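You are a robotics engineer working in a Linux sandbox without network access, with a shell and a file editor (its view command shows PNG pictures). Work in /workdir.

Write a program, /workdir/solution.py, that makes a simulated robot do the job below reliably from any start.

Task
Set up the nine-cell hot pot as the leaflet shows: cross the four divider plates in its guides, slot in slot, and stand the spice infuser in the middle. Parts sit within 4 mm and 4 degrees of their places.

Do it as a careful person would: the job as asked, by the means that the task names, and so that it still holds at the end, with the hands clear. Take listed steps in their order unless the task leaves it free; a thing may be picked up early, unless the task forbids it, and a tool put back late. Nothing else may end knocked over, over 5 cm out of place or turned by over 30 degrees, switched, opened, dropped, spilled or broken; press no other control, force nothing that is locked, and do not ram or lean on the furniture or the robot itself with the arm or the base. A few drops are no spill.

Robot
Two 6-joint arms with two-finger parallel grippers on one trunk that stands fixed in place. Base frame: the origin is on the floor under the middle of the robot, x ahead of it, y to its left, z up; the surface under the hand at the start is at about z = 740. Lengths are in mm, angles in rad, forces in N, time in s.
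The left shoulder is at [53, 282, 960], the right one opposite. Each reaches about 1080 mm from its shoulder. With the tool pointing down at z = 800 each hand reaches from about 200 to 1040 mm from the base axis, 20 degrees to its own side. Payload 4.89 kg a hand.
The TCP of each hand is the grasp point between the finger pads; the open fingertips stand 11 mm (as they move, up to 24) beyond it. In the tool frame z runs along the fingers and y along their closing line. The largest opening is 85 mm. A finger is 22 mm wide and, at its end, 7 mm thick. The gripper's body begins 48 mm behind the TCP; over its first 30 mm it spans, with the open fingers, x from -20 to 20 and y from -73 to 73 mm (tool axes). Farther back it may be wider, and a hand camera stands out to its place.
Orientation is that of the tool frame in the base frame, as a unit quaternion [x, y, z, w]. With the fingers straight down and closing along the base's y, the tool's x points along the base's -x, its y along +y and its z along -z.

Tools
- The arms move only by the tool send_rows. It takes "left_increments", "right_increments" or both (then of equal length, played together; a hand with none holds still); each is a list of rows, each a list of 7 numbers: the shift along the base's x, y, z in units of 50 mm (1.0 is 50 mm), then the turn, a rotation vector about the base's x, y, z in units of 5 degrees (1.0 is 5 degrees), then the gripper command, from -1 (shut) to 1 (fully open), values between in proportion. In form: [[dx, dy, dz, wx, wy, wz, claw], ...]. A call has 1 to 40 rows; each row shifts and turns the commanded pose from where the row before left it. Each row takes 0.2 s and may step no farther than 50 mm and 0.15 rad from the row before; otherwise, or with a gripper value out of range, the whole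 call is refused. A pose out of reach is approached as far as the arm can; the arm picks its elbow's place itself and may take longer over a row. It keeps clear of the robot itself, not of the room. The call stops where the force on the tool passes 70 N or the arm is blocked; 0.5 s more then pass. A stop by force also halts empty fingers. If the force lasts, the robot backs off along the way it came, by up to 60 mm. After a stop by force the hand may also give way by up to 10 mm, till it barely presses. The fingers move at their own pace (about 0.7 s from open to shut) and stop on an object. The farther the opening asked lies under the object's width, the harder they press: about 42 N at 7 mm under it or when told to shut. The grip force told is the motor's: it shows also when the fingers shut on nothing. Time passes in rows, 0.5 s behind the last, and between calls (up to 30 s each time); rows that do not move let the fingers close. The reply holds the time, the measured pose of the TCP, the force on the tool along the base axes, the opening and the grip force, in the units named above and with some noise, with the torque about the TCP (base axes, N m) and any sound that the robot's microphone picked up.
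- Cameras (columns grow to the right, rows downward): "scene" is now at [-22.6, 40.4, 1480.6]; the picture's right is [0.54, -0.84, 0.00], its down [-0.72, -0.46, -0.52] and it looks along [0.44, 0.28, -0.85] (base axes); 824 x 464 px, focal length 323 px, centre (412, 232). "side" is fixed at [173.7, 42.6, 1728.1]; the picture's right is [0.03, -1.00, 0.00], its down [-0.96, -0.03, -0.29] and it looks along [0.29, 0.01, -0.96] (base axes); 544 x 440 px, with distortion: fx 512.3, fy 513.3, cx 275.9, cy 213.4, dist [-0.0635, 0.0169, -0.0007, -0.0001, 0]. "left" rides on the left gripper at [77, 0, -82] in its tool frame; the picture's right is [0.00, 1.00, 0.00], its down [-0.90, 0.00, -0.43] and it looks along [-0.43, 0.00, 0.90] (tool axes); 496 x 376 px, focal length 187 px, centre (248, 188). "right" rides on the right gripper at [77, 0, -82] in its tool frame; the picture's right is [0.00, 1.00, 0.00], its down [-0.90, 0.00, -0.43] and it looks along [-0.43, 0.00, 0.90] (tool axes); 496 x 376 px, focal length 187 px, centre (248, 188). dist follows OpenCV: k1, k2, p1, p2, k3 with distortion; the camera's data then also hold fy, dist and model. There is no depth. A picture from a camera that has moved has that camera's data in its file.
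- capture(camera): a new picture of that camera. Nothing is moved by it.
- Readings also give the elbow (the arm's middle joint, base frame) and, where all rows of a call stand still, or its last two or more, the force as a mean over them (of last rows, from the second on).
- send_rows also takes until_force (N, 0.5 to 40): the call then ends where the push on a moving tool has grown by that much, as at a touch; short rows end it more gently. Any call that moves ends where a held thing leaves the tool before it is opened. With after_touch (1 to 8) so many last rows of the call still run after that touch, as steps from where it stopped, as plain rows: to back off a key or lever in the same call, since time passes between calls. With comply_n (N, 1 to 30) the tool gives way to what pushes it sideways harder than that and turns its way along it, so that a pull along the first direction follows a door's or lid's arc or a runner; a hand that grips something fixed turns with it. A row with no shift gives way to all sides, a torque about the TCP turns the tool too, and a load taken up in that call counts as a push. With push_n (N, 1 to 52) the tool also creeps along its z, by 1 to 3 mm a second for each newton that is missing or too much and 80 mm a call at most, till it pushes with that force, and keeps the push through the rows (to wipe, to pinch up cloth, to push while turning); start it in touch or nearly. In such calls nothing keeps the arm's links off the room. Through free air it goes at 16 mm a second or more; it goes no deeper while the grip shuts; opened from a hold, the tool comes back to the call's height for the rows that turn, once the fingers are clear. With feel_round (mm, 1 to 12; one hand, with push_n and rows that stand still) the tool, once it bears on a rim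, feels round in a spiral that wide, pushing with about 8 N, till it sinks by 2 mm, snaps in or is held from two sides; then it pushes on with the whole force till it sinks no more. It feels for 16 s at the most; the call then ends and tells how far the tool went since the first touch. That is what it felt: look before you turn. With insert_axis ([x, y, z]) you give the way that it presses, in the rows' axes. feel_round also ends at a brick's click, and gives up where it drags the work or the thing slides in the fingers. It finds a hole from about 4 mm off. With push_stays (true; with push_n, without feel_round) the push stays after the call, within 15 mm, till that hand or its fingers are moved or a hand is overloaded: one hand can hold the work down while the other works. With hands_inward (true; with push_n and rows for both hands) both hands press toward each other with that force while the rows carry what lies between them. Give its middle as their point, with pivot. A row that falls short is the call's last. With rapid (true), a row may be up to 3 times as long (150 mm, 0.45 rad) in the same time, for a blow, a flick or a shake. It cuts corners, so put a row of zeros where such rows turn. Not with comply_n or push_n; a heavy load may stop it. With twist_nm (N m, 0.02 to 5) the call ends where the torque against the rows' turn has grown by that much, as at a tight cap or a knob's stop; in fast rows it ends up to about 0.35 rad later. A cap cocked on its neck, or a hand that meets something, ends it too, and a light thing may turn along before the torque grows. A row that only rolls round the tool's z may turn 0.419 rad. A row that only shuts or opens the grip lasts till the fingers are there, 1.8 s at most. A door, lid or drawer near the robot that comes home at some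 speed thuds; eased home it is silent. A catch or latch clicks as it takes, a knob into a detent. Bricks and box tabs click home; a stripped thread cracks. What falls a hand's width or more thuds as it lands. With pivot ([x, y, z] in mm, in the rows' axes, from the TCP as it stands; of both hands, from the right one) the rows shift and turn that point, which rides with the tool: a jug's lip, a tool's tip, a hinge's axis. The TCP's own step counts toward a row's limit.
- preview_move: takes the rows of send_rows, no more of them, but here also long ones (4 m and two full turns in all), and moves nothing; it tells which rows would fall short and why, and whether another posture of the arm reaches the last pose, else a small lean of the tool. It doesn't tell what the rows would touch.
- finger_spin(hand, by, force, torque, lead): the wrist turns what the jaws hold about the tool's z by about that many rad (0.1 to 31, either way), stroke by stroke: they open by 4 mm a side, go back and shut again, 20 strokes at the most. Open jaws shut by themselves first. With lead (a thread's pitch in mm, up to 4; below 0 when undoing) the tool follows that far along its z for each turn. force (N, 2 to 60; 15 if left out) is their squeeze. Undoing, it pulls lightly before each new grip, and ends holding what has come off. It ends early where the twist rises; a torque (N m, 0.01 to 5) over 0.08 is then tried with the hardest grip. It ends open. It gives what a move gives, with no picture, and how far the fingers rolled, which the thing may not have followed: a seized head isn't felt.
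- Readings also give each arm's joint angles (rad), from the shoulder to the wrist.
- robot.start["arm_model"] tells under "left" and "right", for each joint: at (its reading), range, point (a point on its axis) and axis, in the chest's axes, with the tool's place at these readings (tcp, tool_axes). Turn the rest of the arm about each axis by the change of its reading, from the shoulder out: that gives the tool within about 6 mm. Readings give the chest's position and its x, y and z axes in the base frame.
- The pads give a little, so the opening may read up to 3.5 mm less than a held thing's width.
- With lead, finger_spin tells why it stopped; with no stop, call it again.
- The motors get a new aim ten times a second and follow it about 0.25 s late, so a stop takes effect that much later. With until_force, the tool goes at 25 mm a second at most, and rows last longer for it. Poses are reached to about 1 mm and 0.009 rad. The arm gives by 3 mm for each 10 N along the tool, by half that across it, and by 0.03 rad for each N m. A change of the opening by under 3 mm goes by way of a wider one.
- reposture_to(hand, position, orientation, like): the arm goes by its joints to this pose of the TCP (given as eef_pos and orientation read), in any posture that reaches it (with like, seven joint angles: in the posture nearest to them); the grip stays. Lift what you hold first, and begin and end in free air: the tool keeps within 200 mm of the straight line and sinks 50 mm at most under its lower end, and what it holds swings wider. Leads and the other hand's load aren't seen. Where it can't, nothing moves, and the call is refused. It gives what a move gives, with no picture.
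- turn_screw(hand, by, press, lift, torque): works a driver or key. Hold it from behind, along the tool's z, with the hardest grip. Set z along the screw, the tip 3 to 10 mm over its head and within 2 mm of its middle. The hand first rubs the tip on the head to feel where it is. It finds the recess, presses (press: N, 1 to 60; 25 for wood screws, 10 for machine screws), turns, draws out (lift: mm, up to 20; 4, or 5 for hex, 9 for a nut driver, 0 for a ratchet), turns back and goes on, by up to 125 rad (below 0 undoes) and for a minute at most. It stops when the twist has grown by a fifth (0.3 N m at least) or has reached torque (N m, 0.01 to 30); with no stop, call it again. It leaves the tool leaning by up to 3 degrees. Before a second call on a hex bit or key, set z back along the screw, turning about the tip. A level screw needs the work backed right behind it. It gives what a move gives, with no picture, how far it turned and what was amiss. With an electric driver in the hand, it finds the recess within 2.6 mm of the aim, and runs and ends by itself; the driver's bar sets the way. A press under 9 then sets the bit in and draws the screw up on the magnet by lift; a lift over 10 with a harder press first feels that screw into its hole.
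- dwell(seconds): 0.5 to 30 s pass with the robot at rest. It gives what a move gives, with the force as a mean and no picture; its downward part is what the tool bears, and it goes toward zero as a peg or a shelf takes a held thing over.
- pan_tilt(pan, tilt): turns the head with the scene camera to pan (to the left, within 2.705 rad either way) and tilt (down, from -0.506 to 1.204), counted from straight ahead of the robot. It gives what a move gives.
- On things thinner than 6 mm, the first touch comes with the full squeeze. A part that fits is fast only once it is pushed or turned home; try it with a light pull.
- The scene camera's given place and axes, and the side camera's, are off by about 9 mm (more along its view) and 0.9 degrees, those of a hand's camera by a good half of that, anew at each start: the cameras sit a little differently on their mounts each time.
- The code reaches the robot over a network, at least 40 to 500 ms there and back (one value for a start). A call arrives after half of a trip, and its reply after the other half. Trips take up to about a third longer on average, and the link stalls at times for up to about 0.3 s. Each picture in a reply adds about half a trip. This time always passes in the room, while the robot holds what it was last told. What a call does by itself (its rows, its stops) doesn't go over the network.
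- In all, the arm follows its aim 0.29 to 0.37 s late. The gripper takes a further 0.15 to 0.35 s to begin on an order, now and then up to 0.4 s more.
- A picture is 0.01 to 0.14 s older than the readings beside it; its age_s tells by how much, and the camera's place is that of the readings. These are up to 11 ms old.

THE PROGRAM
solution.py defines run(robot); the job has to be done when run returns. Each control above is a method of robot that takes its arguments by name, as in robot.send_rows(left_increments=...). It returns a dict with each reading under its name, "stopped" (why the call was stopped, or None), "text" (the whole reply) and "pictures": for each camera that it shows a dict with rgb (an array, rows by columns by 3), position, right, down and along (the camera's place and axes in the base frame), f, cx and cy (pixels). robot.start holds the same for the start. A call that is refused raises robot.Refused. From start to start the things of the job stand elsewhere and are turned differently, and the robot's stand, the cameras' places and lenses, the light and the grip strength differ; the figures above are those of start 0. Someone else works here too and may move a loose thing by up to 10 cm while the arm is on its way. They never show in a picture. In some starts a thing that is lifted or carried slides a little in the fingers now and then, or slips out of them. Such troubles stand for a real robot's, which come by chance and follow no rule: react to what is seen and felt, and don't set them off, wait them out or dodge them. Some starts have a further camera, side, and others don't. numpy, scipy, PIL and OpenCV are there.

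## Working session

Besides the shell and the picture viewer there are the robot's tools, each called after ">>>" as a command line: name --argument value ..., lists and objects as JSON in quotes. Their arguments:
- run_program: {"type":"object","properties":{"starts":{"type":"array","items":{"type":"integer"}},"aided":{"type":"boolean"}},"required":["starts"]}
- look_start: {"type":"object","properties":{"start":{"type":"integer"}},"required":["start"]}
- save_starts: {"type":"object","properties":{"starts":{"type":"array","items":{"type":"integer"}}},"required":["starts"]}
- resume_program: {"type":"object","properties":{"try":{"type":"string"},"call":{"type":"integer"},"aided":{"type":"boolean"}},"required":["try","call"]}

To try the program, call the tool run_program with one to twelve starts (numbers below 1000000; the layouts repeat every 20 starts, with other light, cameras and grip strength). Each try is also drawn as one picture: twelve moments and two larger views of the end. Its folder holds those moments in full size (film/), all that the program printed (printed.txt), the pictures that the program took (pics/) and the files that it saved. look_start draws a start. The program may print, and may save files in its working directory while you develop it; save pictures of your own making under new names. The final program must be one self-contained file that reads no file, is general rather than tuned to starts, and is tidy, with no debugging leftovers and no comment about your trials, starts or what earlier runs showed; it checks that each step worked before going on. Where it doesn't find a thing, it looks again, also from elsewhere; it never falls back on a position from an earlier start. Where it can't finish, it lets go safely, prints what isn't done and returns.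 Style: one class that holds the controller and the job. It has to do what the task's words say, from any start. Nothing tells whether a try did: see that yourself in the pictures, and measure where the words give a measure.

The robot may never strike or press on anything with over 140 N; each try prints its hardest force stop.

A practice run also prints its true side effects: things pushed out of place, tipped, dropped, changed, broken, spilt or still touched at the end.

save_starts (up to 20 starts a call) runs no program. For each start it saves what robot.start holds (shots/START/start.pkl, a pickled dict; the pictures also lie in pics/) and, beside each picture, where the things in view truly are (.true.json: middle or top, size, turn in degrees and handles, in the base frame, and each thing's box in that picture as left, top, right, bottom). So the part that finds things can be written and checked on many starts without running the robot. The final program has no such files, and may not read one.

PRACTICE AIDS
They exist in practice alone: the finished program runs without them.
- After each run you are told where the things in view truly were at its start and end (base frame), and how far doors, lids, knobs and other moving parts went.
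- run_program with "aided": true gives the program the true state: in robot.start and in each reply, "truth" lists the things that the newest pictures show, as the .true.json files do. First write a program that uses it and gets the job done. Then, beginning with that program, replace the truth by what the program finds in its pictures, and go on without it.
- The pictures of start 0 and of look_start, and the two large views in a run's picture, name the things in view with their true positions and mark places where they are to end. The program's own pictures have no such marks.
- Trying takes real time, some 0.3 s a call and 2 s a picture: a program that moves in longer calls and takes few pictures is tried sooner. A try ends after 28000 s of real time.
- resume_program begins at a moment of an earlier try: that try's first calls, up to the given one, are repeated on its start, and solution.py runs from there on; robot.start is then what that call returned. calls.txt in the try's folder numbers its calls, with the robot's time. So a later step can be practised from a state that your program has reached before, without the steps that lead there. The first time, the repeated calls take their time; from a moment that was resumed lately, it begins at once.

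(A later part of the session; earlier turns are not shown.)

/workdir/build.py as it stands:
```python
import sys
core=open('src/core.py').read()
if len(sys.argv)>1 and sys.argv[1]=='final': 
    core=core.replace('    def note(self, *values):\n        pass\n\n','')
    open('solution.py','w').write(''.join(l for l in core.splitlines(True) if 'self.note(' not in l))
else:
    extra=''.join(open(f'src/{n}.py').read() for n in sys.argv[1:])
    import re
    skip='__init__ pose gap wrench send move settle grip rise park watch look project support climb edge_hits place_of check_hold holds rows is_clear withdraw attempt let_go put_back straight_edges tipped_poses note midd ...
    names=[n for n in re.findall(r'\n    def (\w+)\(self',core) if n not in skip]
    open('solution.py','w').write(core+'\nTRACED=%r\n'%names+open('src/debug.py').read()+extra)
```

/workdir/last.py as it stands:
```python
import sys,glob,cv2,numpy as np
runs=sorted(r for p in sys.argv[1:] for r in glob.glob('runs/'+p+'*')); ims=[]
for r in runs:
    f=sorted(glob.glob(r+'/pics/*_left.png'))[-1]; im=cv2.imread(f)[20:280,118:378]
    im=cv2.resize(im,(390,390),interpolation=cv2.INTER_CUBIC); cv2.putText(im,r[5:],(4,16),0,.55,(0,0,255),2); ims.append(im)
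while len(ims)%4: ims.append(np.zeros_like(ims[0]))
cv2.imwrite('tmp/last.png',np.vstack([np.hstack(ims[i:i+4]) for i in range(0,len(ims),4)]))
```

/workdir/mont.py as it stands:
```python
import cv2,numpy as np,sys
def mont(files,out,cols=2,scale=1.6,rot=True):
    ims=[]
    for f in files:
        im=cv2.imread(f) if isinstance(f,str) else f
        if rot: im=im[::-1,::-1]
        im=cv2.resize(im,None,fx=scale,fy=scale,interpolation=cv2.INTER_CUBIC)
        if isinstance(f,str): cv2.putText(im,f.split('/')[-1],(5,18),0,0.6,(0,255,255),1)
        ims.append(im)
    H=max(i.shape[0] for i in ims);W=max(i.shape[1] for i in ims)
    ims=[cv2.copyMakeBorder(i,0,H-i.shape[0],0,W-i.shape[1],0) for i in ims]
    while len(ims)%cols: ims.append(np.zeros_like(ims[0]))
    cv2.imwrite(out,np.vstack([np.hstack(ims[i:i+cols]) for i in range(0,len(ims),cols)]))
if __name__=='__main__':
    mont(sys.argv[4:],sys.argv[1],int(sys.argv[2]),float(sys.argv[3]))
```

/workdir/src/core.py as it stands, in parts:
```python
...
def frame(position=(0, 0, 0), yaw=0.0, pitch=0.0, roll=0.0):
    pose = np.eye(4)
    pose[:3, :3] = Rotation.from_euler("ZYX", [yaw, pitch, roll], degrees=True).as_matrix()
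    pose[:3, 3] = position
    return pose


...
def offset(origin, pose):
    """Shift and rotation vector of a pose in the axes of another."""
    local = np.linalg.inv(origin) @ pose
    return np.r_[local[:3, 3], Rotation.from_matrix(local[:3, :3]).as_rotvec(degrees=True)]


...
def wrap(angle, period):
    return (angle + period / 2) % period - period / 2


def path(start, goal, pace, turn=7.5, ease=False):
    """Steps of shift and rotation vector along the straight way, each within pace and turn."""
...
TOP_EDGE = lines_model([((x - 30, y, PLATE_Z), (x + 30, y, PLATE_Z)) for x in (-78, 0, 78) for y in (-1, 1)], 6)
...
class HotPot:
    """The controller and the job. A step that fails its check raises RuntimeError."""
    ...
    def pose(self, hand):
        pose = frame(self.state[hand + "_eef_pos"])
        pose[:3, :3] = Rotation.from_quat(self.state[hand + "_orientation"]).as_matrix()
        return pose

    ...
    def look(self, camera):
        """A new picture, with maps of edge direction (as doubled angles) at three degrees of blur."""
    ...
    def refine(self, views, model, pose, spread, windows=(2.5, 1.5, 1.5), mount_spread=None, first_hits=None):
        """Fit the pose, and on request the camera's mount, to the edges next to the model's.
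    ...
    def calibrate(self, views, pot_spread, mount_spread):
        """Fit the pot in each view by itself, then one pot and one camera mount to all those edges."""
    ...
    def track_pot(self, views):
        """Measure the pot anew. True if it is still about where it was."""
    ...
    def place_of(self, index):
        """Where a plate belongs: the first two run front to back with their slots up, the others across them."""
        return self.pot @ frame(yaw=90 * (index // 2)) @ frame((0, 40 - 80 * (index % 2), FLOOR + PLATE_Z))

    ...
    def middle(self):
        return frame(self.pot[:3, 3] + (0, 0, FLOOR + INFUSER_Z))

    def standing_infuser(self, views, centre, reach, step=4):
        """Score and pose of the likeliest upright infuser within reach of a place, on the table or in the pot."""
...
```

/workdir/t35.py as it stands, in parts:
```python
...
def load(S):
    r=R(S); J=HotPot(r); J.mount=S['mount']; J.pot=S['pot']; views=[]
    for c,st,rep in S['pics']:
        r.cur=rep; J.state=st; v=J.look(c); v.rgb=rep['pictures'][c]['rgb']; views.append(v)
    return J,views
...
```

```bash
cd /workdir && python last.py 021 && ls runs/021_start48 runs/021_start48/film; ls runs/021_start48/pics | tail -6; for s in 47 48 49 50 51 52 53 54 55 56; do echo $s $(grep -ci "thud\|left the tool" runs/021_start$s/calls.txt) $(grep -c pan_tilt runs/021_start$s/calls.txt); done; head -5 runs/021_start48/calls.txt | cut -c1-200
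python - <<'E'
import numpy as np
E={47:((417,111,-87),[(415,151),(420,71),(377,108),(458,112),(416,111)]),
49:((416,170,-90),[(416,209),(416,129),(376,169),(456,169),(416,169)]),
51:((403,174,91),[(402,214),(403,134),(363,173),(443,175),(403,175)]),
52:((445,174,-90),[(444,215),(445,135),(404,175),(485,175),(445,176)]),
53:((438,258,-90),[(437,298),(438,218),(397,258),(478,259),(438,259)]),
55:((387,189,172),[(393,229),(382,150),(348,196),(427,184),(388,188)]),
56:((447,175,-84),[(444,214),(452,135),(407,171),(487,178),(446,176)])}
for k,((x,y,a),P) in E.items():
    a=np.radians((a+45)%90-45); R=np.array([[np.cos(a),-np.sin(a)],[np.sin(a),np.cos(a)]])
    W=np.array([(0,40),(0,-40),(-40,0),(40,0),(0,0)])@R.T+(x,y)
    print(k,np.linalg.norm(W-P,axis=1).round(1))
E
```

```text
runs/021_start48:
calls.txt
film
film.png
pics
printed.txt
solution.py

runs/021_start48/film:
00_0s.png
01_22s.png
02_48s.png
03_80s.png
04_106s.png
05_131s.png
06_170s.png
07_212s.png
08_271s.png
09_339s.png
10_418s.png
11_497s.png
371_right.json
371_right.png
384_left.json
384_left.png
385_right.json
385_right.png
47 0 3
48 0 2
49 0 2
50 0 2
51 0 3
52 0 2
53 0 2
54 0 3
55 0 2
56 0 3
1 1.2 s send_rows
2 4.3 s send_rows
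3 5.5 s send_rows
4 7.8 s send_rows
5 8.9 s pan_tilt
47 [0.1 0.9 0.9 1.5 1. ]
49 [1. 1. 1. 1. 1.]
51 [0.3 0.7 0.3 0.3 1. ]
52 [1.4 1.  1.4 1.  2. ]
53 [1. 0. 1. 1. 1.]
55 [0.6 0.8 1.6 0.7 1.4]
56 [1.4 0.8 0.3 1.2 1.4]
```

View /workdir/tmp/last.png

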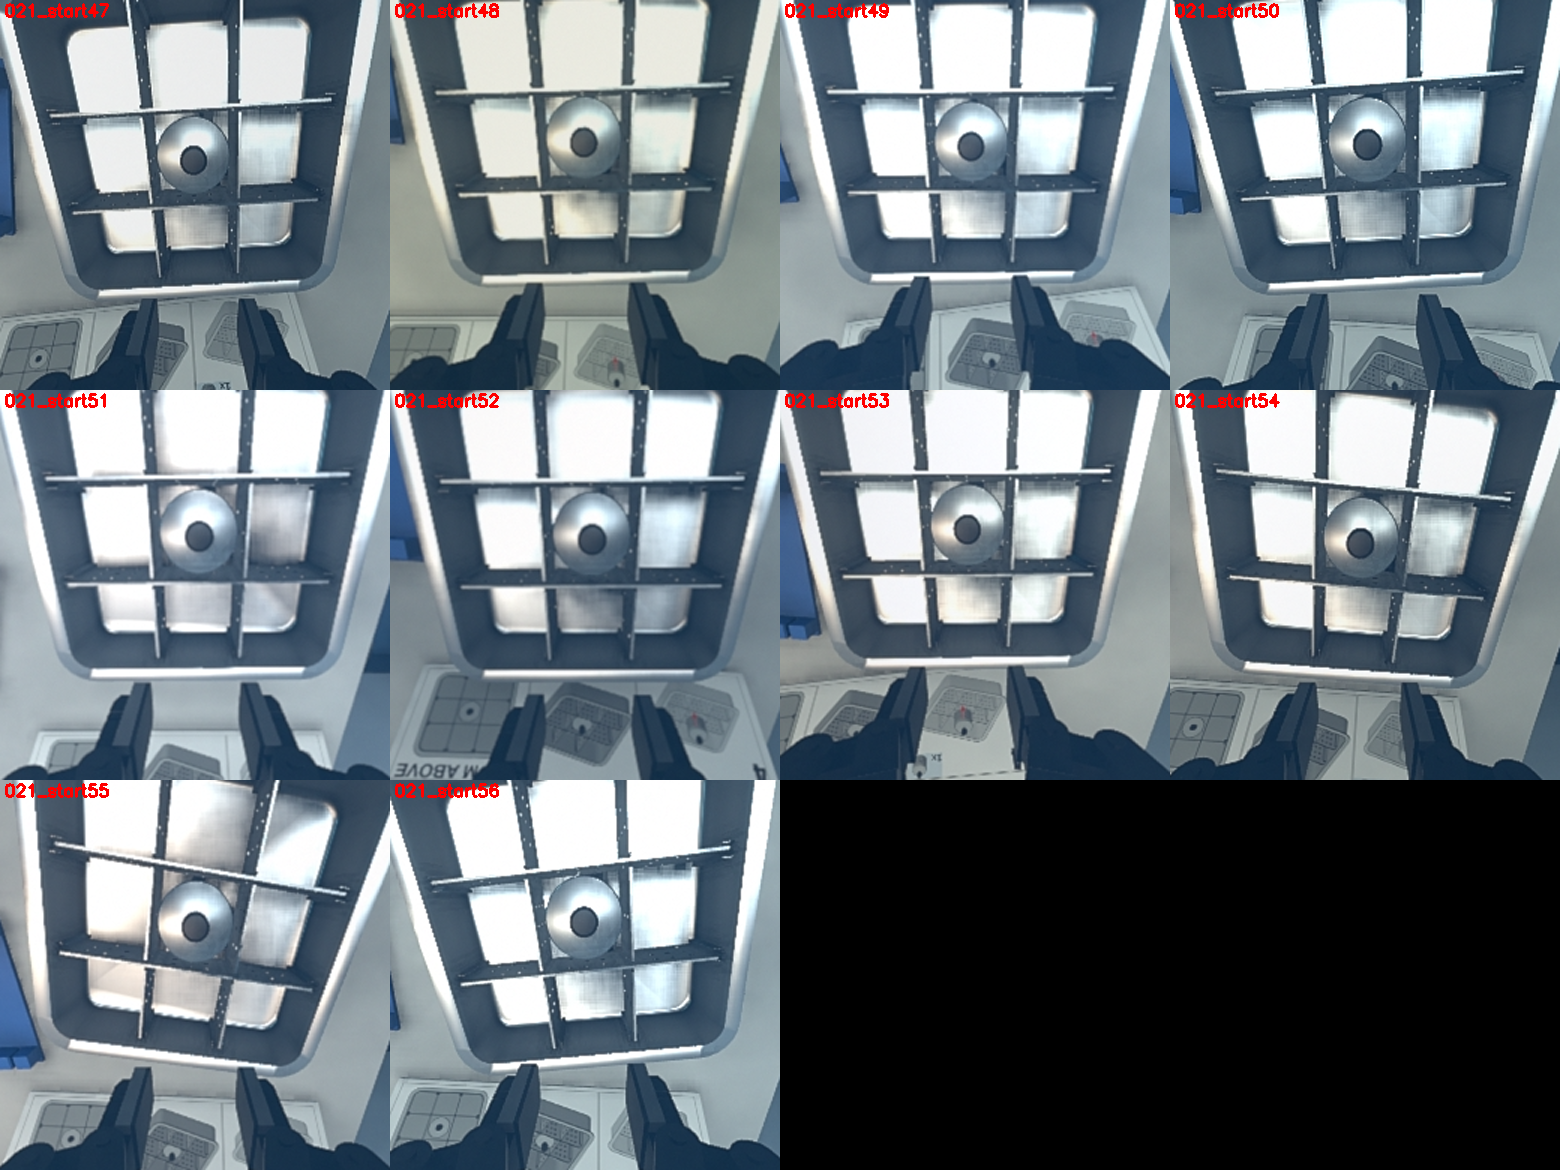

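View /workdir/runs/021_start48/film.png

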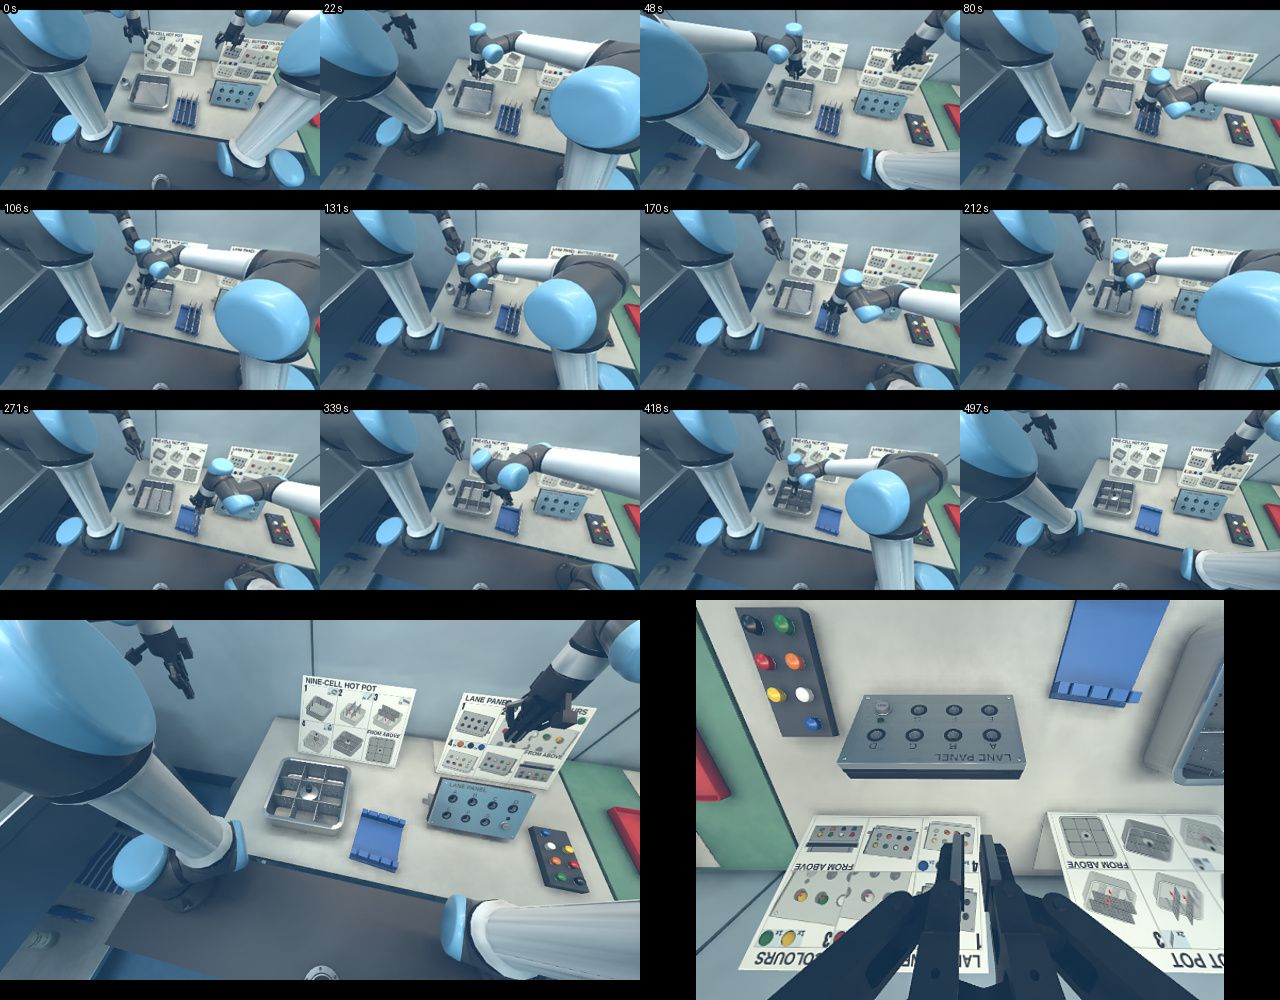

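```bash
cd /workdir && for s in 47 48 49 50 51 52 53 54 55 56; do echo "$s: $(ls runs/021_start$s/pics/*.png | sed 's/.*\///; s/.png//; s/[0-9]*_//' | cut -c1 | tr -d '\n')"; done; for s in 47 51 54 56; do echo == $s; n=$(grep -n pan_tilt runs/021_start$s/calls.txt | sed -n 2p | cut -d: -f1); sed -n "$n,$((n+32))p" runs/021_start$s/calls.txt | awk '{printf "%s:%s:%s ", $1,$2,substr($4,1,4)}'; echo; ls runs/021_start$s/pics/*.png | sed 's/.*\///' | tail -16 | tr '\n' ' '; echo; done; cat runs/021_start48/pics/384_left.json; cat dv.py
```

```text
47: lrsssrrrrrlllllrlrrrrlrlrrrrlrlrrrrlrlrrrrlrlslllrslllrlr
48: lrsssrrrrrlllllrlrrrrlrlrrrrlrlrrrrlrlrrrrlrlslllrlr
49: lrsssrrrrrlllllrlrrrrlrlrrrrlrlrrrrlrlrrrrlrlslllrlr
50: lrsssrrrrrlllllrlrrrrlrlrrrrlrlrrrrlrlrrrrlrlslllrlr
51: lrsssrrrrrlllllrlrrrrlrlrrrrlrlrrrrlrlrrrrlrlslllrslllrlr
52: lrsssrrrrrlllllrlrrrrlrlrrrrlrlrrrrlrlrrrrlrlslllrlr
53: lrsssrrrrrlllllrlrrrrlrlrrrrlrlrrrrlrlrrrrlrlslllrlr
54: lrsssrrrrrlllllrlrrrrlrlrrrrlrlrrrrlrlrrrrlrlslllrslllrlr
55: lrsssrrrrrlllllrlrrrrlrlrrrrlrlrrrrlrlrrrrlrlslllrlr
56: lrsssrrrrrlllllrlrrrrlrlrrrrlrlrrrrlrlrrrrlrlslllrslllrlr
== 47
308:432.9:pan_ 309:433.0:capt 310:436.9:send 311:437.1:capt 312:437.5:prev 313:439.2:send 314:441.8:send 315:441.9:capt 316:443.2:send 317:445.4:send 318:446.3:send 319:447.5:send 320:449.7:send 321:452.8:send 322:453.8:send 323:459.1:send 324:462.9:send 325:463.1:capt 326:463.3:capt 327:465.4:send 328:468.7:send 329:469.9:send 330:474.9:send 331:476.0:pan_ 332:476.1:capt 333:480.0:send 334:480.2:capt 335:480.6:prev 336:481.7:send 337:484.3:send 338:484.4:capt 339:485.9:send 340:488.5:send 
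287_right.png 288_left.png 342_right.png 343_left.png 350_scene.png 352_left.png 356_left.png 367_left.png 368_right.png 374_scene.png 376_left.png 380_left.png 389_left.png 390_right.png 403_left.png 404_right.png 
== 51
305:457.2:pan_ 306:457.4:capt 307:461.4:send 308:461.6:capt 309:462.1:prev 310:464.0:send 311:466.6:send 312:466.8:capt 313:468.2:send 314:470.4:send 315:471.5:send 316:472.7:send 317:474.9:send 318:478.1:send 319:479.1:send 320:484.6:send 321:488.2:send 322:488.4:capt 323:488.7:capt 324:490.9:send 325:494.2:send 326:495.4:send 327:500.5:send 328:501.7:pan_ 329:501.9:capt 330:505.9:send 331:506.1:capt 332:506.5:prev 333:508.4:send 334:511.1:send 335:511.3:capt 336:512.9:send 337:515.5:send 
283_right.png 284_left.png 339_right.png 340_left.png 346_scene.png 348_left.png 352_left.png 363_left.png 364_right.png 370_scene.png 372_left.png 376_left.png 387_left.png 388_right.png 398_left.png 399_right.png 
== 54
308:441.3:pan_ 309:441.5:capt 310:445.4:send 311:445.6:capt 312:446.0:prev 313:447.8:send 314:450.4:send 315:450.5:capt 316:452.1:send 317:454.7:send 318:456.0:send 319:457.2:send 320:459.6:send 321:460.8:send 322:462.2:send 323:463.3:send 324:464.5:send 325:465.7:send 326:467.8:send 327:471.0:send 328:472.0:send 329:477.3:send 330:480.9:send 331:481.1:capt 332:481.4:capt 333:483.5:send 334:486.7:send 335:487.9:send 336:492.8:send 337:494.0:pan_ 338:494.2:capt 339:498.2:send 340:498.4:capt 
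286_right.png 287_left.png 342_right.png 343_left.png 349_scene.png 351_left.png 355_left.png 372_left.png 373_right.png 380_scene.png 382_left.png 386_left.png 395_left.png 396_right.png 407_left.png 408_right.png 
== 56
295:424.1:pan_ 296:424.2:capt 297:428.2:send 298:428.3:capt 299:428.7:prev 300:430.5:send 301:433.1:send 302:433.2:capt 303:434.7:send 304:437.3:send 305:439.5:send 306:440.7:send 307:443.0:send 308:444.2:send 309:445.6:send 310:446.8:send 311:447.9:send 312:449.1:send 313:451.3:send 314:454.5:send 315:455.4:send 316:460.8:send 317:464.4:send 318:464.5:capt 319:464.8:capt 320:466.9:send 321:470.1:send 322:471.3:send 323:476.2:send 324:477.4:pan_ 325:477.5:capt 326:481.5:send 327:481.6:capt 
275_right.png 276_left.png 328_right.png 329_left.png 336_scene.png 338_left.png 342_left.png 359_left.png 360_right.png 367_scene.png 369_left.png 373_left.png 382_left.png 383_right.png 393_left.png 394_right.png 
{"position": [413.2, 159.3, 1071.1], "right": [0.0049, 1.0, -0.0026], "down": [0.9021, -0.0033, 0.4314], "along": [0.4314, -0.0045, -0.9021], "f": 186.8, "cx": 248.0, "cy": 188.0, "age_s": 0.126}import sys,time,pickle,glob; sys.path.insert(0,'src')
from core import *
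from mont import mont
np.set_printoptions(suppress=True,precision=2,linewidth=190)
class Log:
    def __init__(s,run):
        d=pickle.load(open(f'runs/{run}/log.pkl','rb')); s.calls=d['calls']; s.start=d['start']; s.job=HotPot(s); s.pics=[]
        st=dict(s.start)
        for i,c in enumerate(s.calls):
            if c['name']=='capture':
                s.pics.append(SimpleNamespace(n=i+1,cam=c['kw']['camera'],tag='/'.join(c['stack'][-3:-1]),state=st,reply=c['reply'],truth=c['reply'].get('truth'),mount=c['mount'],pot=c['pot']))
            else: st={**st,**c['reply']}
        s.job.mount={k:v.copy() for k,v in s.calls[-1]['mount'].items()}
    def capture(s,camera): return s.cur.reply
    def view(s,p):
        if isinstance(p,int): p=[q for q in s.pics if q.n==p][0]
        s.cur=p; s.job.state=p.state; v=s.job.look(p.cam); v.rgb=p.reply['pictures'][p.cam]['rgb']; v.pic=p; return v
    def show(s,v,items=(),scale=2):
        im=cv2.resize(v.rgb[:,:,::-1].copy(),None,fx=scale,fy=scale,interpolation=cv2.INTER_CUBIC)
        for k,(model,pose) in enumerate(items):
            u,w,_,_,wt=(np.ravel(a) for a in s.job.project(v,model,pose[None]))
            for a,b,c in zip(u,w,wt):
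                if c>0.05 and abs(a)<3000 and abs(b)<3000: cv2.circle(im,(int(round((a+.5)*scale-.5)),int(round((b+.5)*scale-.5))),1,[(0,0,255),(0,255,0),(0,255,255),(255,0,255),(255,255,0)][k%5],-1)
        return im
def things(p,name):
    t=p.truth or []; t=t['things'] if isinstance(t,dict) else t
    return [a for a in t if a['name']==name]
```

```bash
cd /workdir && cat > t40.py <<'E'
import sys,json,glob; sys.path.insert(0,'src')
from core import *
np.set_printoptions(suppress=True,precision=1,linewidth=190)
class Files:
    def __init__(s,run,gap=10):
        s.run=run; s.start={'left_finger_gap':gap,'right_finger_gap':gap}; s.job=HotPot(s)
        s.names=[f.split('/')[-1][:-4] for f in sorted(glob.glob(f'runs/{run}/pics/*.png'))]
    def capture(s,camera):
        d=json.load(open(f'runs/{s.run}/pics/{s.cur}.json')); d['rgb']=cv2.imread(f'runs/{s.run}/pics/{s.cur}.png')[:,:,::-1]
        return {'pictures':{camera:d}}
    def view(s,name,gap=10):
        s.cur=name; cam=name.split('_')[1]; s.job.state[cam+'_finger_gap']=gap; return s.job.look(cam)
    def calib(s,pot):
        J=s.job; J.pot=pot; n=[x for x in s.names if not x.startswith('000')]
        for cam in ('right','left'):
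            J.pot,share=J.calibrate([s.view(x) for x in n if x.endswith(cam)][:5] if 0 else [s.view(x) for x in [y for y in n if y.endswith(cam)][:5]],(20,20,.7,0,0,5),(6,6,6,.6,.6,.6))
POTS={47:(417,111,-87),48:(436,158,-89),49:(416,170,-90),50:(402,160,-86),51:(403,174,91),52:(445,174,-90),53:(438,258,-90),54:(382,243,-95),55:(387,189,172),56:(447,175,-84)}
if __name__=='__main__':
  for k,(x,y,a) in POTS.items():
    F=Files(f'021_start{k}'); J=F.job; F.calib(frame((x,y,740),wrap(a,90)))
    sc=[i for i,n in enumerate(F.names) if n.endswith('scene')][2:]
    out=[]
    for i in sc:
        v=F.view(F.names[i+1]); c=v.pose[:3,3]+(-23,0,0); out.append(J.standing_infuser([v],c,60,3)[1][:2,3])
        v=F.view(F.names[i+2],38); out.append(J.standing_infuser([v],out[-1],10,2)[0].round(2))
    V=[F.view(F.names[-2],38),F.view(F.names[-1])]; J.track_pot(V[:1])
    inf=offset(J.middle(),J.standing_infuser(V,J.pot[:3,3],12,2)[1])[:2]
    pl=[offset(J.place_of(i),J.refine(V,TOP_EDGE,J.place_of(i),(0,3,3,0,2,2),(2.5,1.5))[0]) for i in range(4)]
    print(k,'seen',*out,'| end: infuser',inf,'plates y,z,pitch,yaw max',np.abs(np.array(pl))[:,[1,2,4,5]].max(0))
E
python t40.py
python - <<'E'
import cv2,numpy as np
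rows=[]
for s,ns in ((47,(352,356,376)),(51,(348,352,372)),(54,(351,355,382)),(56,(338,342,369))):
    sc={47:(350,374),51:(346,370),54:(349,380),56:(336,367)}[s]
    ims=[cv2.resize(cv2.imread(f'/workdir/runs/021_start{s}/pics/{n}_scene.png')[60:330,200:556],(330,250)) for n in sc]
    ims.insert(1,cv2.resize(cv2.imread(f'/workdir/runs/021_start{s}/pics/{ns[1]}_left.png'),(330,250)))
    ims.append(cv2.resize(cv2.imread(f'/workdir/runs/021_start{s}/pics/{ns[2]}_left.png'),(330,250)))
    cv2.putText(ims[0],str(s),(4,20),0,.7,(0,0,255),2); rows.append(np.hstack(ims))
cv2.imwrite('/workdir/tmp/retry.png',np.vstack(rows))
E
```

```text
47 seen [324.1 312.8] 0.38 [384.3 313.7] 1.0 | end: infuser [-1.4  0.1] plates y,z,pitch,yaw max [0.6 1.7 0.3 0.1]
48 seen [479.6 363.3] 0.95 | end: infuser [-1.6  0.3] plates y,z,pitch,yaw max [1.1 1.8 1.7 0.3]
49 seen [516.9 366.6] 0.91 | end: infuser [-0.1 -0.7] plates y,z,pitch,yaw max [1.1 3.9 0.5 0.2]
50 seen [347.4 382. ] 0.99 | end: infuser [ 0.7 -1.4] plates y,z,pitch,yaw max [0.5 3.4 0.6 0.1]
51 seen [377.5 367.4] 0.27 [454.4 343.8] 0.87 | end: infuser [0.1 0.8] plates y,z,pitch,yaw max [0.7 1.1 1.4 0.3]
52 seen [335.2 383.9] 0.99 | end: infuser [0.  1.6] plates y,z,pitch,yaw max [0.8 1.8 1.3 0.1]
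53 seen [380.6 476.3] 1.01 | end: infuser [0.  0.4] plates y,z,pitch,yaw max [0.6 2.3 0.7 0.2]
54 seen [477.1 445.9] 0.99 [479.2 445.8] 0.98 | end: infuser [ 0.5 -0.1] plates y,z,pitch,yaw max [0.6 2.3 0.5 0.1]
55 seen [385.8 403.1] 0.97 | end: infuser [ 0.5 -0.4] plates y,z,pitch,yaw max [1.1 2.7 0.6 0.2]
56 seen [418.7 387.7] 1.02 [409.2 385.1] 1.02 | end: infuser [-0.9  0.9] plates y,z,pitch,yaw max [0.7 2.1 0.5 0.1]
```

View /workdir/tmp/retry.png

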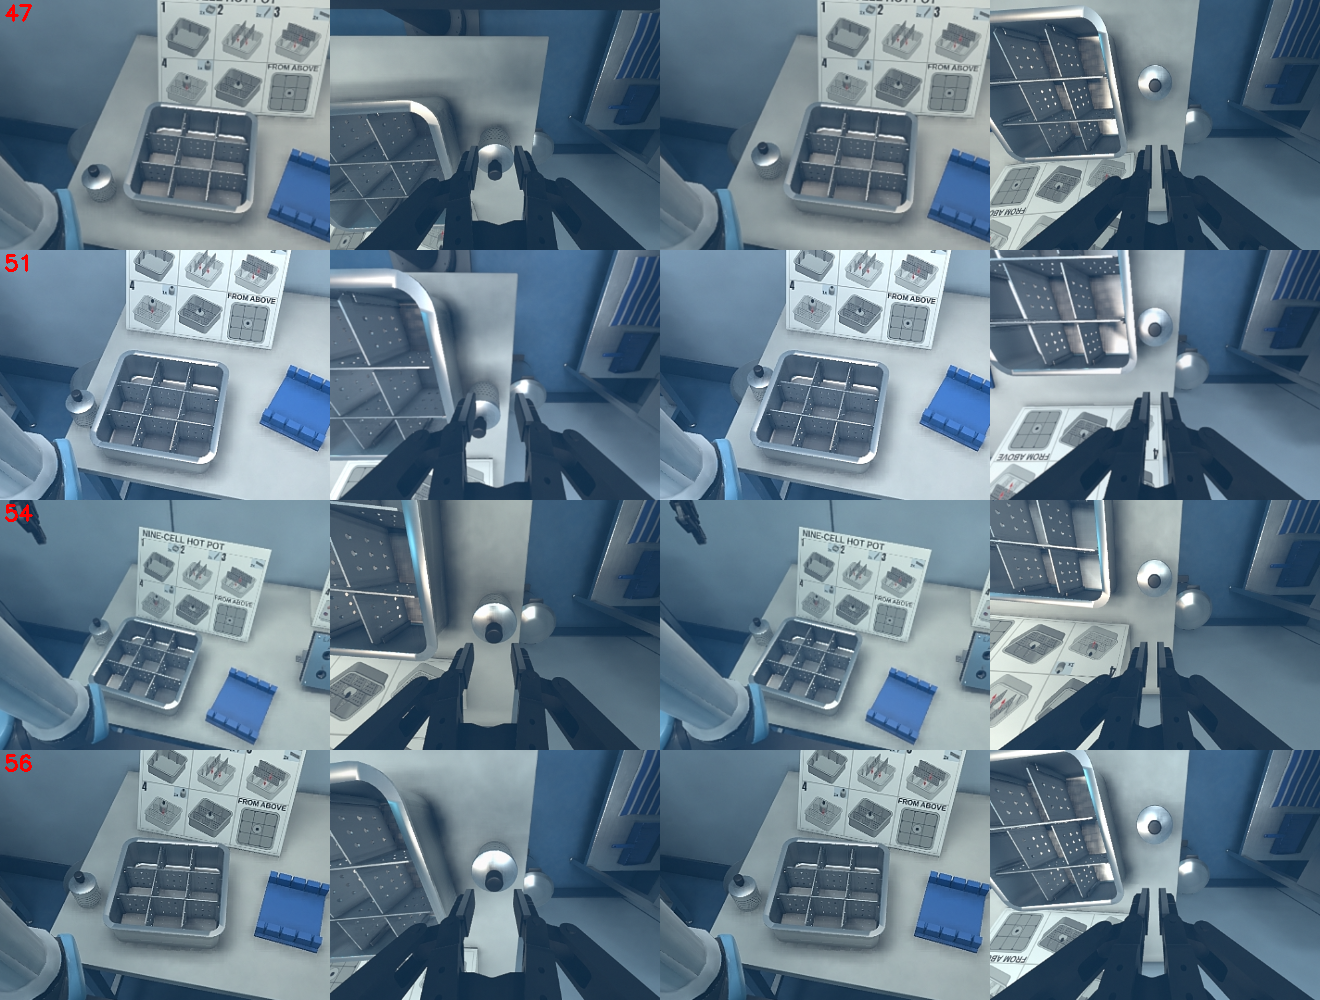

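```bash
cd /workdir && python build.py
```

```text
(no output)
```

>>> run_program --starts '[54,56]' --aided true

```text
start 54: the program ran to its end; ended at 518 s after 352 calls; force stops 0; side effects: none; picture: runs/022_start54/film.png
truly, at the start (base frame, mm): square pot middle [382.0, 243.0, 785.0], turned -95.0 degrees; divider plate middle [347.0, 0.0, 792.0], turned -16.0 degrees; divider plate middle [337.0, -35.0, 792.0], turned -16.0 degrees; divider plate middle [327.0, -69.0, 792.0], turned -16.0 degrees; divider plate middle [318.0, -104.0, 792.0], turned -16.0 degrees; spice infuser middle [476.0, 446.0, 792.0], turned 97.0 degrees; leaflet middle [679.0, 159.0, 873.0], turned -95.0 degrees; plate holder middle [333.0, -51.0, 758.0], turned -106.0 degrees; test key middle [442.0, -440.0, 811.0], slid to -0.0 (shut 0.0, open 3.0)
truly, at the end (base frame, mm): square pot middle [382.0, 244.0, 785.0], turned -95.0 degrees; divider plate middle [386.0, 284.0, 784.0], turned -5.0 degrees; divider plate middle [378.0, 204.0, 784.0], turned -5.0 degrees; divider plate middle [342.0, 249.0, 784.0], turned 84.0 degrees; divider plate middle [422.0, 241.0, 784.0], turned 84.0 degrees; spice infuser middle [382.0, 244.0, 796.0], turned 97.0 degrees; test key middle [442.0, -440.0, 811.0], slid to -0.0 (shut 0.0, open 3.0); leaflet middle [785.0, -470.0, 873.0], turned -90.0 degrees; blue lane button middle [471.0, -594.0, 764.0], turned -90.0 degrees
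truly, parts that move: test key slides from 0 (shut) to 3 (open) mm: -0 at the start, -0 to -0 on the way, -0 at the end
The hot pot is set up.

start 56: the program ran to its end; ended at 532 s after 353 calls; force stops 0; side effects: none; picture: runs/022_start56/film.png
truly, at the start (base frame, mm): square pot middle [447.0, 175.0, 785.0], turned -84.0 degrees; divider plate middle [483.0, -71.0, 792.0], turned -7.0 degrees; divider plate middle [479.0, -107.0, 792.0], turned -7.0 degrees; divider plate middle [475.0, -143.0, 792.0], turned -7.0 degrees; divider plate middle [471.0, -179.0, 792.0], turned -7.0 degrees; spice infuser middle [419.0, 387.0, 792.0], turned 61.0 degrees; leaflet middle [762.0, 122.0, 873.0], turned -94.0 degrees; plate holder middle [477.0, -124.0, 758.0], turned -97.0 degrees; test key middle [492.0, -490.0, 811.0], slid to -0.0 (shut 0.0, open 3.0)
truly, at the end (base frame, mm): square pot middle [447.0, 175.0, 785.0], turned -84.0 degrees; divider plate middle [443.0, 214.0, 784.0], turned 6.0 degrees; divider plate middle [451.0, 135.0, 784.0], turned 6.0 degrees; divider plate middle [408.0, 171.0, 784.0], turned 96.0 degrees; divider plate middle [487.0, 178.0, 784.0], turned 96.0 degrees; spice infuser middle [447.0, 174.0, 796.0], turned 61.0 degrees; test key middle [492.0, -490.0, 811.0], slid to -0.0 (shut 0.0, open 3.0); plate holder middle [477.0, -126.0, 758.0], turned -97.0 degrees; blue lane button middle [521.0, -644.0, 764.0], turned -90.0 degrees; leaflet middle [835.0, -520.0, 873.0], turned -90.0 degrees
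truly, parts that move: test key slides from 0 (shut) to 3 (open) mm: -0 at the start, -0 to -0 on the way, -0 at the end
SETBACK call 303 the infuser is no longer where it was se~
The hot pot is set up.
```

```bash
cd /workdir && ls runs | tail -4 && grep -c "class Dev" solution.py; for s in 54 56; do echo == $s; grep -v " feed " runs/022_start$s/notes.txt | grep -n "SETBACK\|TRUTH\|HEARD\|STOP\|pick_infuser>\|take>touches\|lift_infuser\|inspect_infuser" | sed -e "s/('div[^)]*), //g" | cut -c1-200; done
```

```text
021_start55
021_start56
022_start54
022_start56
1
== 54
51: 37 86.5 take>touches False
95:109 182.3 take>touches False
139:179 275.9 take>touches False
183:248 368.6 take>touches False
226:318 456.2 pick_infuser>plan_grasp (P[0. 0. 0. 0. 0. 0.] P[  0.   0.  50. 180.   0. 180.] ns)
228:321 460.4 pick_infuser>search (P[478.  446.  791.6   0.    0.    0. ] [0.98 0.98 0.98 0.98])
229:321 460.4 pick_infuser>refine (P[477.6 445.7 791.6   0.    0.    0. ] 0.68)
230:323 464.7 take>touches False
231:326 468.4 pick_infuser>take P[  0.   0.  50. 180.   0. 180.]
233:327 471.2 set_infuser>lift_infuser None
238:331 480.1 inspect_infuser>search (P[381.  245.9 905.7   0.3  -0.8  -0.1] [0.46 0.46 0.45 0.45])
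239:331 480.1 inspect_infuser>refine (P[380.9 245.9 905.1   0.3   0.1  -0.1] 0.46)
240:331 480.1 enter_cell>inspect_infuser P[   0.9    0.    48.6 -180.     0.2 -180. ]
== 56
51: 38 86.8 take>touches False
95:104 174.8 take>touches False
139:170 263.3 take>touches False
183:234 349.8 take>touches False
226:300 431.5 pick_infuser>plan_grasp (P[0. 0. 0. 0. 0. 0.] P[  0.   0.  50. 180.   0. 180.] ns)
228:303 435.8 pick_infuser>search (P[409.  384.3 791.8   0.    0.    0. ] [0.17 0.15 0.12 0.1 ])
232:303 435.8 SETBACK the infuser is no longer where it was seen
233:303 435.8 TRUTH [('squ', [447.0, 175.0, 785.0], -84.0, 0), ('pla', [477.0, -126.0, 758.0], -97.0, 0), ('spi', [326.0, 401.0, 792.0], 61.0, 0)]
252:323 473.9 pick_infuser>plan_grasp (P[0. 0. 0. 0. 0. 0.] P[  0.   0.  50. 180.   0. 180.] ns)
254:326 478.2 pick_infuser>search (P[325.7 400.1 791.8   0.    0.    0. ] [1.01 1.01 1.01 1.01])
255:326 478.2 pick_infuser>refine (P[325.4 400.6 791.8   0.    0.    0. ] 0.71)
256:328 482.4 take>touches False
257:330 485.8 pick_infuser>take P[  0.   0.  50. 180.   0. 180.]
259:331 488.6 set_infuser>lift_infuser None
264:335 497.9 inspect_infuser>search (P[447.1 174.7 900.    0.1  -0.2  -0.1] [0.55 0.55 0.55 0.54])
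265:335 497.9 inspect_infuser>refine (P[447.1 174.7 899.6   0.1  -0.2  -0.1] 0.50)
266:335 497.9 enter_cell>inspect_infuser P[  -0.5    0.    53.5 -180.     0.2 -180. ]
```

```bash
cd /workdir && for s in 54 56; do echo == $s; n=$(grep -n pan_tilt runs/021_start$s/calls.txt | sed -n 2p | cut -d: -f1); sed -n "$((n+5)),$((n+22))p" runs/021_start$s/calls.txt | awk 'NR>1{printf "%s:%.1f:%s ", $1,$2-t,substr($4,1,4)} {t=$2}'; echo;  n=$(grep -n pan_tilt runs/021_start$s/calls.txt | sed -n 3p | cut -d: -f1); sed -n "$((n+5)),$((n+22))p" runs/021_start$s/calls.txt | awk 'NR>1{printf "%s:%.1f:%s ", $1,$2-t,substr($4,1,4)} {t=$2}'; echo; ls runs/021_start$s/film; done
```

```text
== 54
314:2.6:send 315:0.1:capt 316:1.6:send 317:2.6:send 318:1.3:send 319:1.2:send 320:2.4:send 321:1.2:send 322:1.4:send 323:1.1:send 324:1.2:send 325:1.2:send 326:2.1:send 327:3.2:send 328:1.0:send 329:5.3:send 330:3.6:send 
343:2.5:send 344:0.2:capt 345:1.5:send 346:2.6:send 347:2.1:send 348:1.2:send 349:2.8:send 350:3.5:send 351:5.4:send 352:0.2:capt 353:0.3:capt 354:1.8:send 355:3.8:send 356:1.1:send 357:1.2:send 358:3.2:send 359:1.3:send 
00_0s.png
01_20s.png
02_47s.png
03_94s.png
04_119s.png
05_149s.png
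06_189s.png
07_235s.png
08_293s.png
09_402s.png
10_493s.png
11_554s.png
== 56
301:2.6:send 302:0.1:capt 303:1.5:send 304:2.6:send 305:2.2:send 306:1.2:send 307:2.3:send 308:1.2:send 309:1.4:send 310:1.2:send 311:1.1:send 312:1.2:send 313:2.2:send 314:3.2:send 315:0.9:send 316:5.4:send 317:3.6:send 
330:2.5:send 331:0.2:capt 332:1.5:send 333:2.6:send 334:2.0:send 335:1.2:send 336:2.7:send 337:3.6:send 338:5.4:send 339:0.1:capt 340:0.2:capt 341:1.8:send 342:1.2:send 343:3.8:send 344:3.2:send 345:1.4:send 346:1.2:send 
00_0s.png
01_22s.png
02_48s.png
03_94s.png
04_118s.png
05_149s.png
06_187s.png
07_232s.png
08_289s.png
09_400s.png
10_471s.png
11_536s.png
```

```bash
cd /workdir && cat > solution.py <<'E'
def run(robot):
    s = robot.start
    print(s.get("stopped"), "|", s["text"][:700])
E
```

```text
(no output)
```

>>> resume_program --try "021_start54" --call 322 --aided true

```text
start 54: the program ran to its end; ended at 462 s after 0 calls; force stops 0; side effects: none; picture: runs/023_start54/film.png
truly, at the start (base frame, mm): square pot middle [382.0, 243.0, 785.0], turned -95.0 degrees; divider plate middle [347.0, 0.0, 792.0], turned -16.0 degrees; divider plate middle [337.0, -35.0, 792.0], turned -16.0 degrees; divider plate middle [327.0, -69.0, 792.0], turned -16.0 degrees; divider plate middle [318.0, -104.0, 792.0], turned -16.0 degrees; spice infuser middle [476.0, 446.0, 792.0], turned 97.0 degrees; leaflet middle [679.0, 159.0, 873.0], turned -95.0 degrees; plate holder middle [333.0, -51.0, 758.0], turned -106.0 degrees; test key middle [442.0, -440.0, 811.0], slid to -0.0 (shut 0.0, open 3.0)
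truly, at the end (base frame, mm): 
truly, parts that move: test key slides from 0 (shut) to 3 (open) mm: -0 at the start, -0 to -0 on the way, -0 at the end
None | t: 462.2
left_eef_pos: [476.4, 444.8, 917.2]
left_orientation: [0.0, 1.0, 0.0, -0.003]
left_ft_force: [0.4, -0.2, -0.1]
left_mean force: [0.16, -0.29, -0.14]
left_wrist_torque: [0.02, 0.0, 0.02]
left_finger_gap: 37.8
left_finger_force: 0.0
left_joint angles: [-0.386, -0.059, 0.0, 2.239, 2.176, 1.573, -0.384]
left_elbow: [38.7, 401.3, 1380.8]
right_eef_pos: [519.9, -350.5, 1096.8]
right_orientation: [0.0, 1.0, 0.0, 0.002]
right_ft_force: [-0.1, -0.9, -0.5]
right_mean force: [0.11, 0.04, 0.1]
right_wrist_torque: [-0.01, 0.02, 0.06]
right_finger_gap: 9.8
right_finger_force: 0.1
right_joint angles: [-0.143, -0.106, 0.0, 1.789, 1.688, 1.569, -0.143]
right_elbow: [15.8, -408.7, 1381.7]
left joints
```

>>> resume_program --try "021_start56" --call 307 --aided true

```text
start 56: the program ran to its end; ended at 443 s after 0 calls; force stops 0; side effects: none; picture: runs/024_start56/film.png
truly, at the start (base frame, mm): square pot middle [447.0, 175.0, 785.0], turned -84.0 degrees; divider plate middle [483.0, -71.0, 792.0], turned -7.0 degrees; divider plate middle [479.0, -107.0, 792.0], turned -7.0 degrees; divider plate middle [475.0, -143.0, 792.0], turned -7.0 degrees; divider plate middle [471.0, -179.0, 792.0], turned -7.0 degrees; spice infuser middle [419.0, 387.0, 792.0], turned 61.0 degrees; leaflet middle [762.0, 122.0, 873.0], turned -94.0 degrees; plate holder middle [477.0, -124.0, 758.0], turned -97.0 degrees; test key middle [492.0, -490.0, 811.0], slid to -0.0 (shut 0.0, open 3.0)
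truly, at the end (base frame, mm): square pot middle [447.0, 175.0, 785.0], turned -84.0 degrees; divider plate middle [444.0, 214.0, 784.0], turned 6.0 degrees; divider plate middle [452.0, 135.0, 784.0], turned 6.0 degrees; divider plate middle [407.0, 171.0, 784.0], turned 96.0 degrees; divider plate middle [487.0, 178.0, 784.0], turned 96.0 degrees; spice infuser middle [410.0, 385.0, 792.0], turned 62.0 degrees; test key middle [492.0, -490.0, 811.0], slid to -0.0 (shut 0.0, open 3.0); plate holder middle [477.0, -124.0, 758.0], turned -97.0 degrees; leaflet middle [762.0, 122.0, 873.0], turned -94.0 degrees; blue lane button middle [521.0, -644.0, 764.0], turned -90.0 degrees; leaflet middle [835.0, -520.0, 873.0], turned -90.0 degrees
truly, parts that move: test key slides from 0 (shut) to 3 (open) mm: -0 at the start, -0 to -0 on the way, -0 at the end
stopped in row 9 (left hand): the held thing left the tool; the commanded pose is now the measured one | t: 443.0
left_eef_pos: [418.3, 387.4, 925.6]
left_orientation: [-0.003, 1.0, 0.002, 0.001]
left_ft_force: [0.5, 0.7, -0.3]
left_wrist_torque: [0.0, 0.06, 0.01]
left_finger_gap: 16.4
left_finger_force: 0.0
left_joint angles: [-0.29, -0.241, 0.0, 2.361, 2.124, 1.573, -0.283]
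left_elbow: [-35.3, 382.6, 1371.5]
right_eef_pos: [519.7, -349.2, 1100.4]
right_orientation: [0.003, 1.0, 0.001, -0.003]
right_ft_force: [0.8, 0.4, -0.4]
right_wrist_torque: [-0.04, 0.03, 0.02]
right_finger_gap: 9.9
right_finger_force: 0.1
right_joint angles: [-0.141, -0.103, 0.0, 1.777, 1.669, 1.571, -0.134]
right_elbow: [17.6, -408.2, 1381.0]
left joints allow a turn about the tool's z of: [2.618, -3.316]
chest position:
```

```bash
cd /workdir && python build.py final && cmp solution.py tmp/final_021.py && echo restored
```

```text
restored
```

```bash
cd /workdir && cat > solution.py <<'E'
def run(robot):
    s = robot.start
    print(s.get("stopped"), "|", s["left_eef_pos"], s["left_finger_gap"], s["left_finger_force"], [l for l in s["text"].split("\n") if "heard" in l])
E
cat t30.py; timeout 500 python t30.py 2>&1 | tail -70 | cut -c1-200
```

```text
from dv import *
import sys
for run in sorted(r[5:] for p in sys.argv[1:] for r in glob.glob('runs/'+p+'*')):
    try: L=Log(run)
    except Exception: continue
    for i,c in enumerate(L.calls):
        r=c['reply']
        if r.get('stopped') and 'left the tool' in r['stopped'] and 'left hand' in r['stopped']:
            before=[things(p,'spice infuser')[0] for p in L.pics if p.n<i and things(p,'spice infuser')][-1:]
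            after=[things(p,'spice infuser')[0] for p in L.pics if p.n>i and things(p,'spice infuser')][:1]
            pr=L.calls[i-1]['reply']
            R=Rotation.from_quat(r['left_orientation']).as_matrix()
            print(run,i+1,c['stack'][-2],r['stopped'][8:18],len(c['kw']['left_increments']),'from',pr.get('left_eef_pos'),'at',r['left_eef_pos'],'tilt %.0f'%np.degrees(np.arccos(-R[2,2])),'gap',pr.get('left_finger_gap'),pr.get('left_finger_force'),'->',r['left_finger_gap'],[(t['centre'],t['tilt']) for t in before+after])
```

>>> resume_program --try "021_start54" --call 320 --aided true

```text
start 54: the program ran to its end; ended at 460 s after 0 calls; force stops 0; side effects: none; picture: runs/025_start54/film.png
truly, at the start (base frame, mm): square pot middle [382.0, 243.0, 785.0], turned -95.0 degrees; divider plate middle [347.0, 0.0, 792.0], turned -16.0 degrees; divider plate middle [337.0, -35.0, 792.0], turned -16.0 degrees; divider plate middle [327.0, -69.0, 792.0], turned -16.0 degrees; divider plate middle [318.0, -104.0, 792.0], turned -16.0 degrees; spice infuser middle [476.0, 446.0, 792.0], turned 97.0 degrees; leaflet middle [679.0, 159.0, 873.0], turned -95.0 degrees; plate holder middle [333.0, -51.0, 758.0], turned -106.0 degrees; test key middle [442.0, -440.0, 811.0], slid to -0.0 (shut 0.0, open 3.0)
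truly, at the end (base frame, mm): 
truly, parts that move: test key slides from 0 (shut) to 3 (open) mm: -0 at the start, -0 to -0 on the way, -0 at the end
stopped in row 8 (left hand): the held thing left the tool; the commanded pose is now the measured one | [477.4, 445.6, 916.4] 16.9 0.0 []
```

```bash
cd /workdir && python build.py final && cmp solution.py tmp/final_021.py && echo restored
```

```text
restored
```

```bash
cd /workdir && cat > t41.py <<'E'
from dv import *
import collections
# every nominal upright knob lift in the logs: grip force, and whether the infuser stayed in the fingers
rows=[]
for run in sorted(r[5:] for r in glob.glob('runs/*')):
    try: d=pickle.load(open(f'runs/{run}/log.pkl','rb'))
    except Exception: continue
    C=d['calls']
    for i,c in enumerate(C):
        if c['name']!='send_rows' or 'left_increments' not in c['kw']: continue
        r=c['reply']; pr=next((C[j]['reply'] for j in range(i-1,-1,-1) if 'left_eef_pos' in C[j]['reply']),None)
        if pr is None: continue
        up=sum(x[2] for x in c['kw']['left_increments'])*50
        if up>60 and pr['left_finger_force']>2 and 15<pr['left_finger_gap']<70 and pr['left_eef_pos'][2]<880:
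            R=Rotation.from_quat(pr['left_orientation']).as_matrix()
            lost=bool(r.get('stopped') and 'left the tool' in r['stopped']) or r['left_finger_force']<1
            rows.append((run,i+1,round(pr['left_finger_gap'],1),pr['left_finger_force'],round(np.degrees(np.arccos(-R[2,2]))),lost,round(r['left_eef_pos'][2]-pr['left_eef_pos'][2]),round(up)))
for r in rows:
    if r[5]: print(r)
for lo,hi in ((0,15),(15,22),(22,30),(30,38),(38,99)):
    s=[r for r in rows if lo<=r[3]<hi]; print(lo,hi,len(s),'lost',sum(r[5] for r in s))
E
timeout 560 python t41.py; ls *.md NOTES* 2>/dev/null; grep -n "KNOB_GRIP\|shut=" src/core_v1.txt | head
```

```text
19:KNOB_GRIP = SimpleNamespace(open=50, opening=17.2, least=19.5, most=25)
667:                hold = self.take("left", infuser, tool(infuser[:3, 3] + (0, 0, INFUSER_Z - 2)), 30, KNOB_GRIP)Traceback (most recent call last):
  File "/workdir/t41.py", line 8, in <module>
    C=d['calls']
      ~^^^^^^^^^
TypeError: list indices must be integers or slices, not str
```

```bash
cd /workdir && sed -i "s/    C=d\['calls'\]/    C=d['calls'] if isinstance(d,dict) else d\n    if not C or not isinstance(C[0],dict) or 'reply' not in C[0]: continue/" t41.py && timeout 560 python t41.py
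```

```text
('008_start16', 316, 21.6, 21.0, 0, True, 78, 111)
('009_start12', 312, 21.8, 22.9, 0, True, 91, 114)
('012_start29', 313, 21.4, 11.7, 0, True, 114, 114)
('015_start42', 318, 21.8, 14.9, 0, True, 115, 115)
('017_start1', 81, 21.2, 19.6, 42, True, 151, 164)
('017_start4', 81, 21.6, 12.3, 0, True, 105, 115)
('017_start9', 48, 21.1, 31.6, 45, True, 114, 114)
('019_start6', 396, 21.5, 23.3, 0, True, 113, 114)
('020_start17', 45, 21.2, 22.2, 45, True, 88, 114)
('020_start6', 112, 21.4, 25.7, 0, True, 112, 114)
0 15 36 lost 3
15 22 42 lost 2
22 30 20 lost 4
30 38 11 lost 1
38 99 9 lost 0
```

```bash
cd /workdir && cat > t42.py <<'E'
from dv import *
n=0; runs=0
for run in sorted(r[5:] for r in glob.glob('runs/*')):
    try: d=pickle.load(open(f'runs/{run}/log.pkl','rb'))
    except Exception: continue
    C=d['calls'] if isinstance(d,dict) else d
    if not C or not isinstance(C[0],dict) or 'reply' not in C[0]: continue
    pr=None; held=False; k=0
    for i,c in enumerate(C):
        r=c['reply']
        if 'right_eef_pos' not in r: continue
        now=r['right_finger_force']>10 and 1<r['right_finger_gap']<4
        if now and not held: n+=1; k+=1
        if held and not now and c['name']=='send_rows' and 'right_increments' in c['kw'] and c['kw']['right_increments'][0][6]<-.99:
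            print(run,i+1,c['stack'][-2:],(r.get('stopped') or '')[8:18],len(c['kw']['right_increments']),pr['right_eef_pos'],r['right_eef_pos'])
        held=now; pr=r
    runs+=k>0
print(n,'plate holds in',runs,'runs')
E
timeout 560 python t42.py; grep -l "press_home" runs/*/notes.txt
```

```text
009_start1 192 ['rise', 'move'] in row 7 ( 7 [493.2, -142.2, 854.3] [493.1, -142.2, 923.1]
260 plate holds in 68 runs
```

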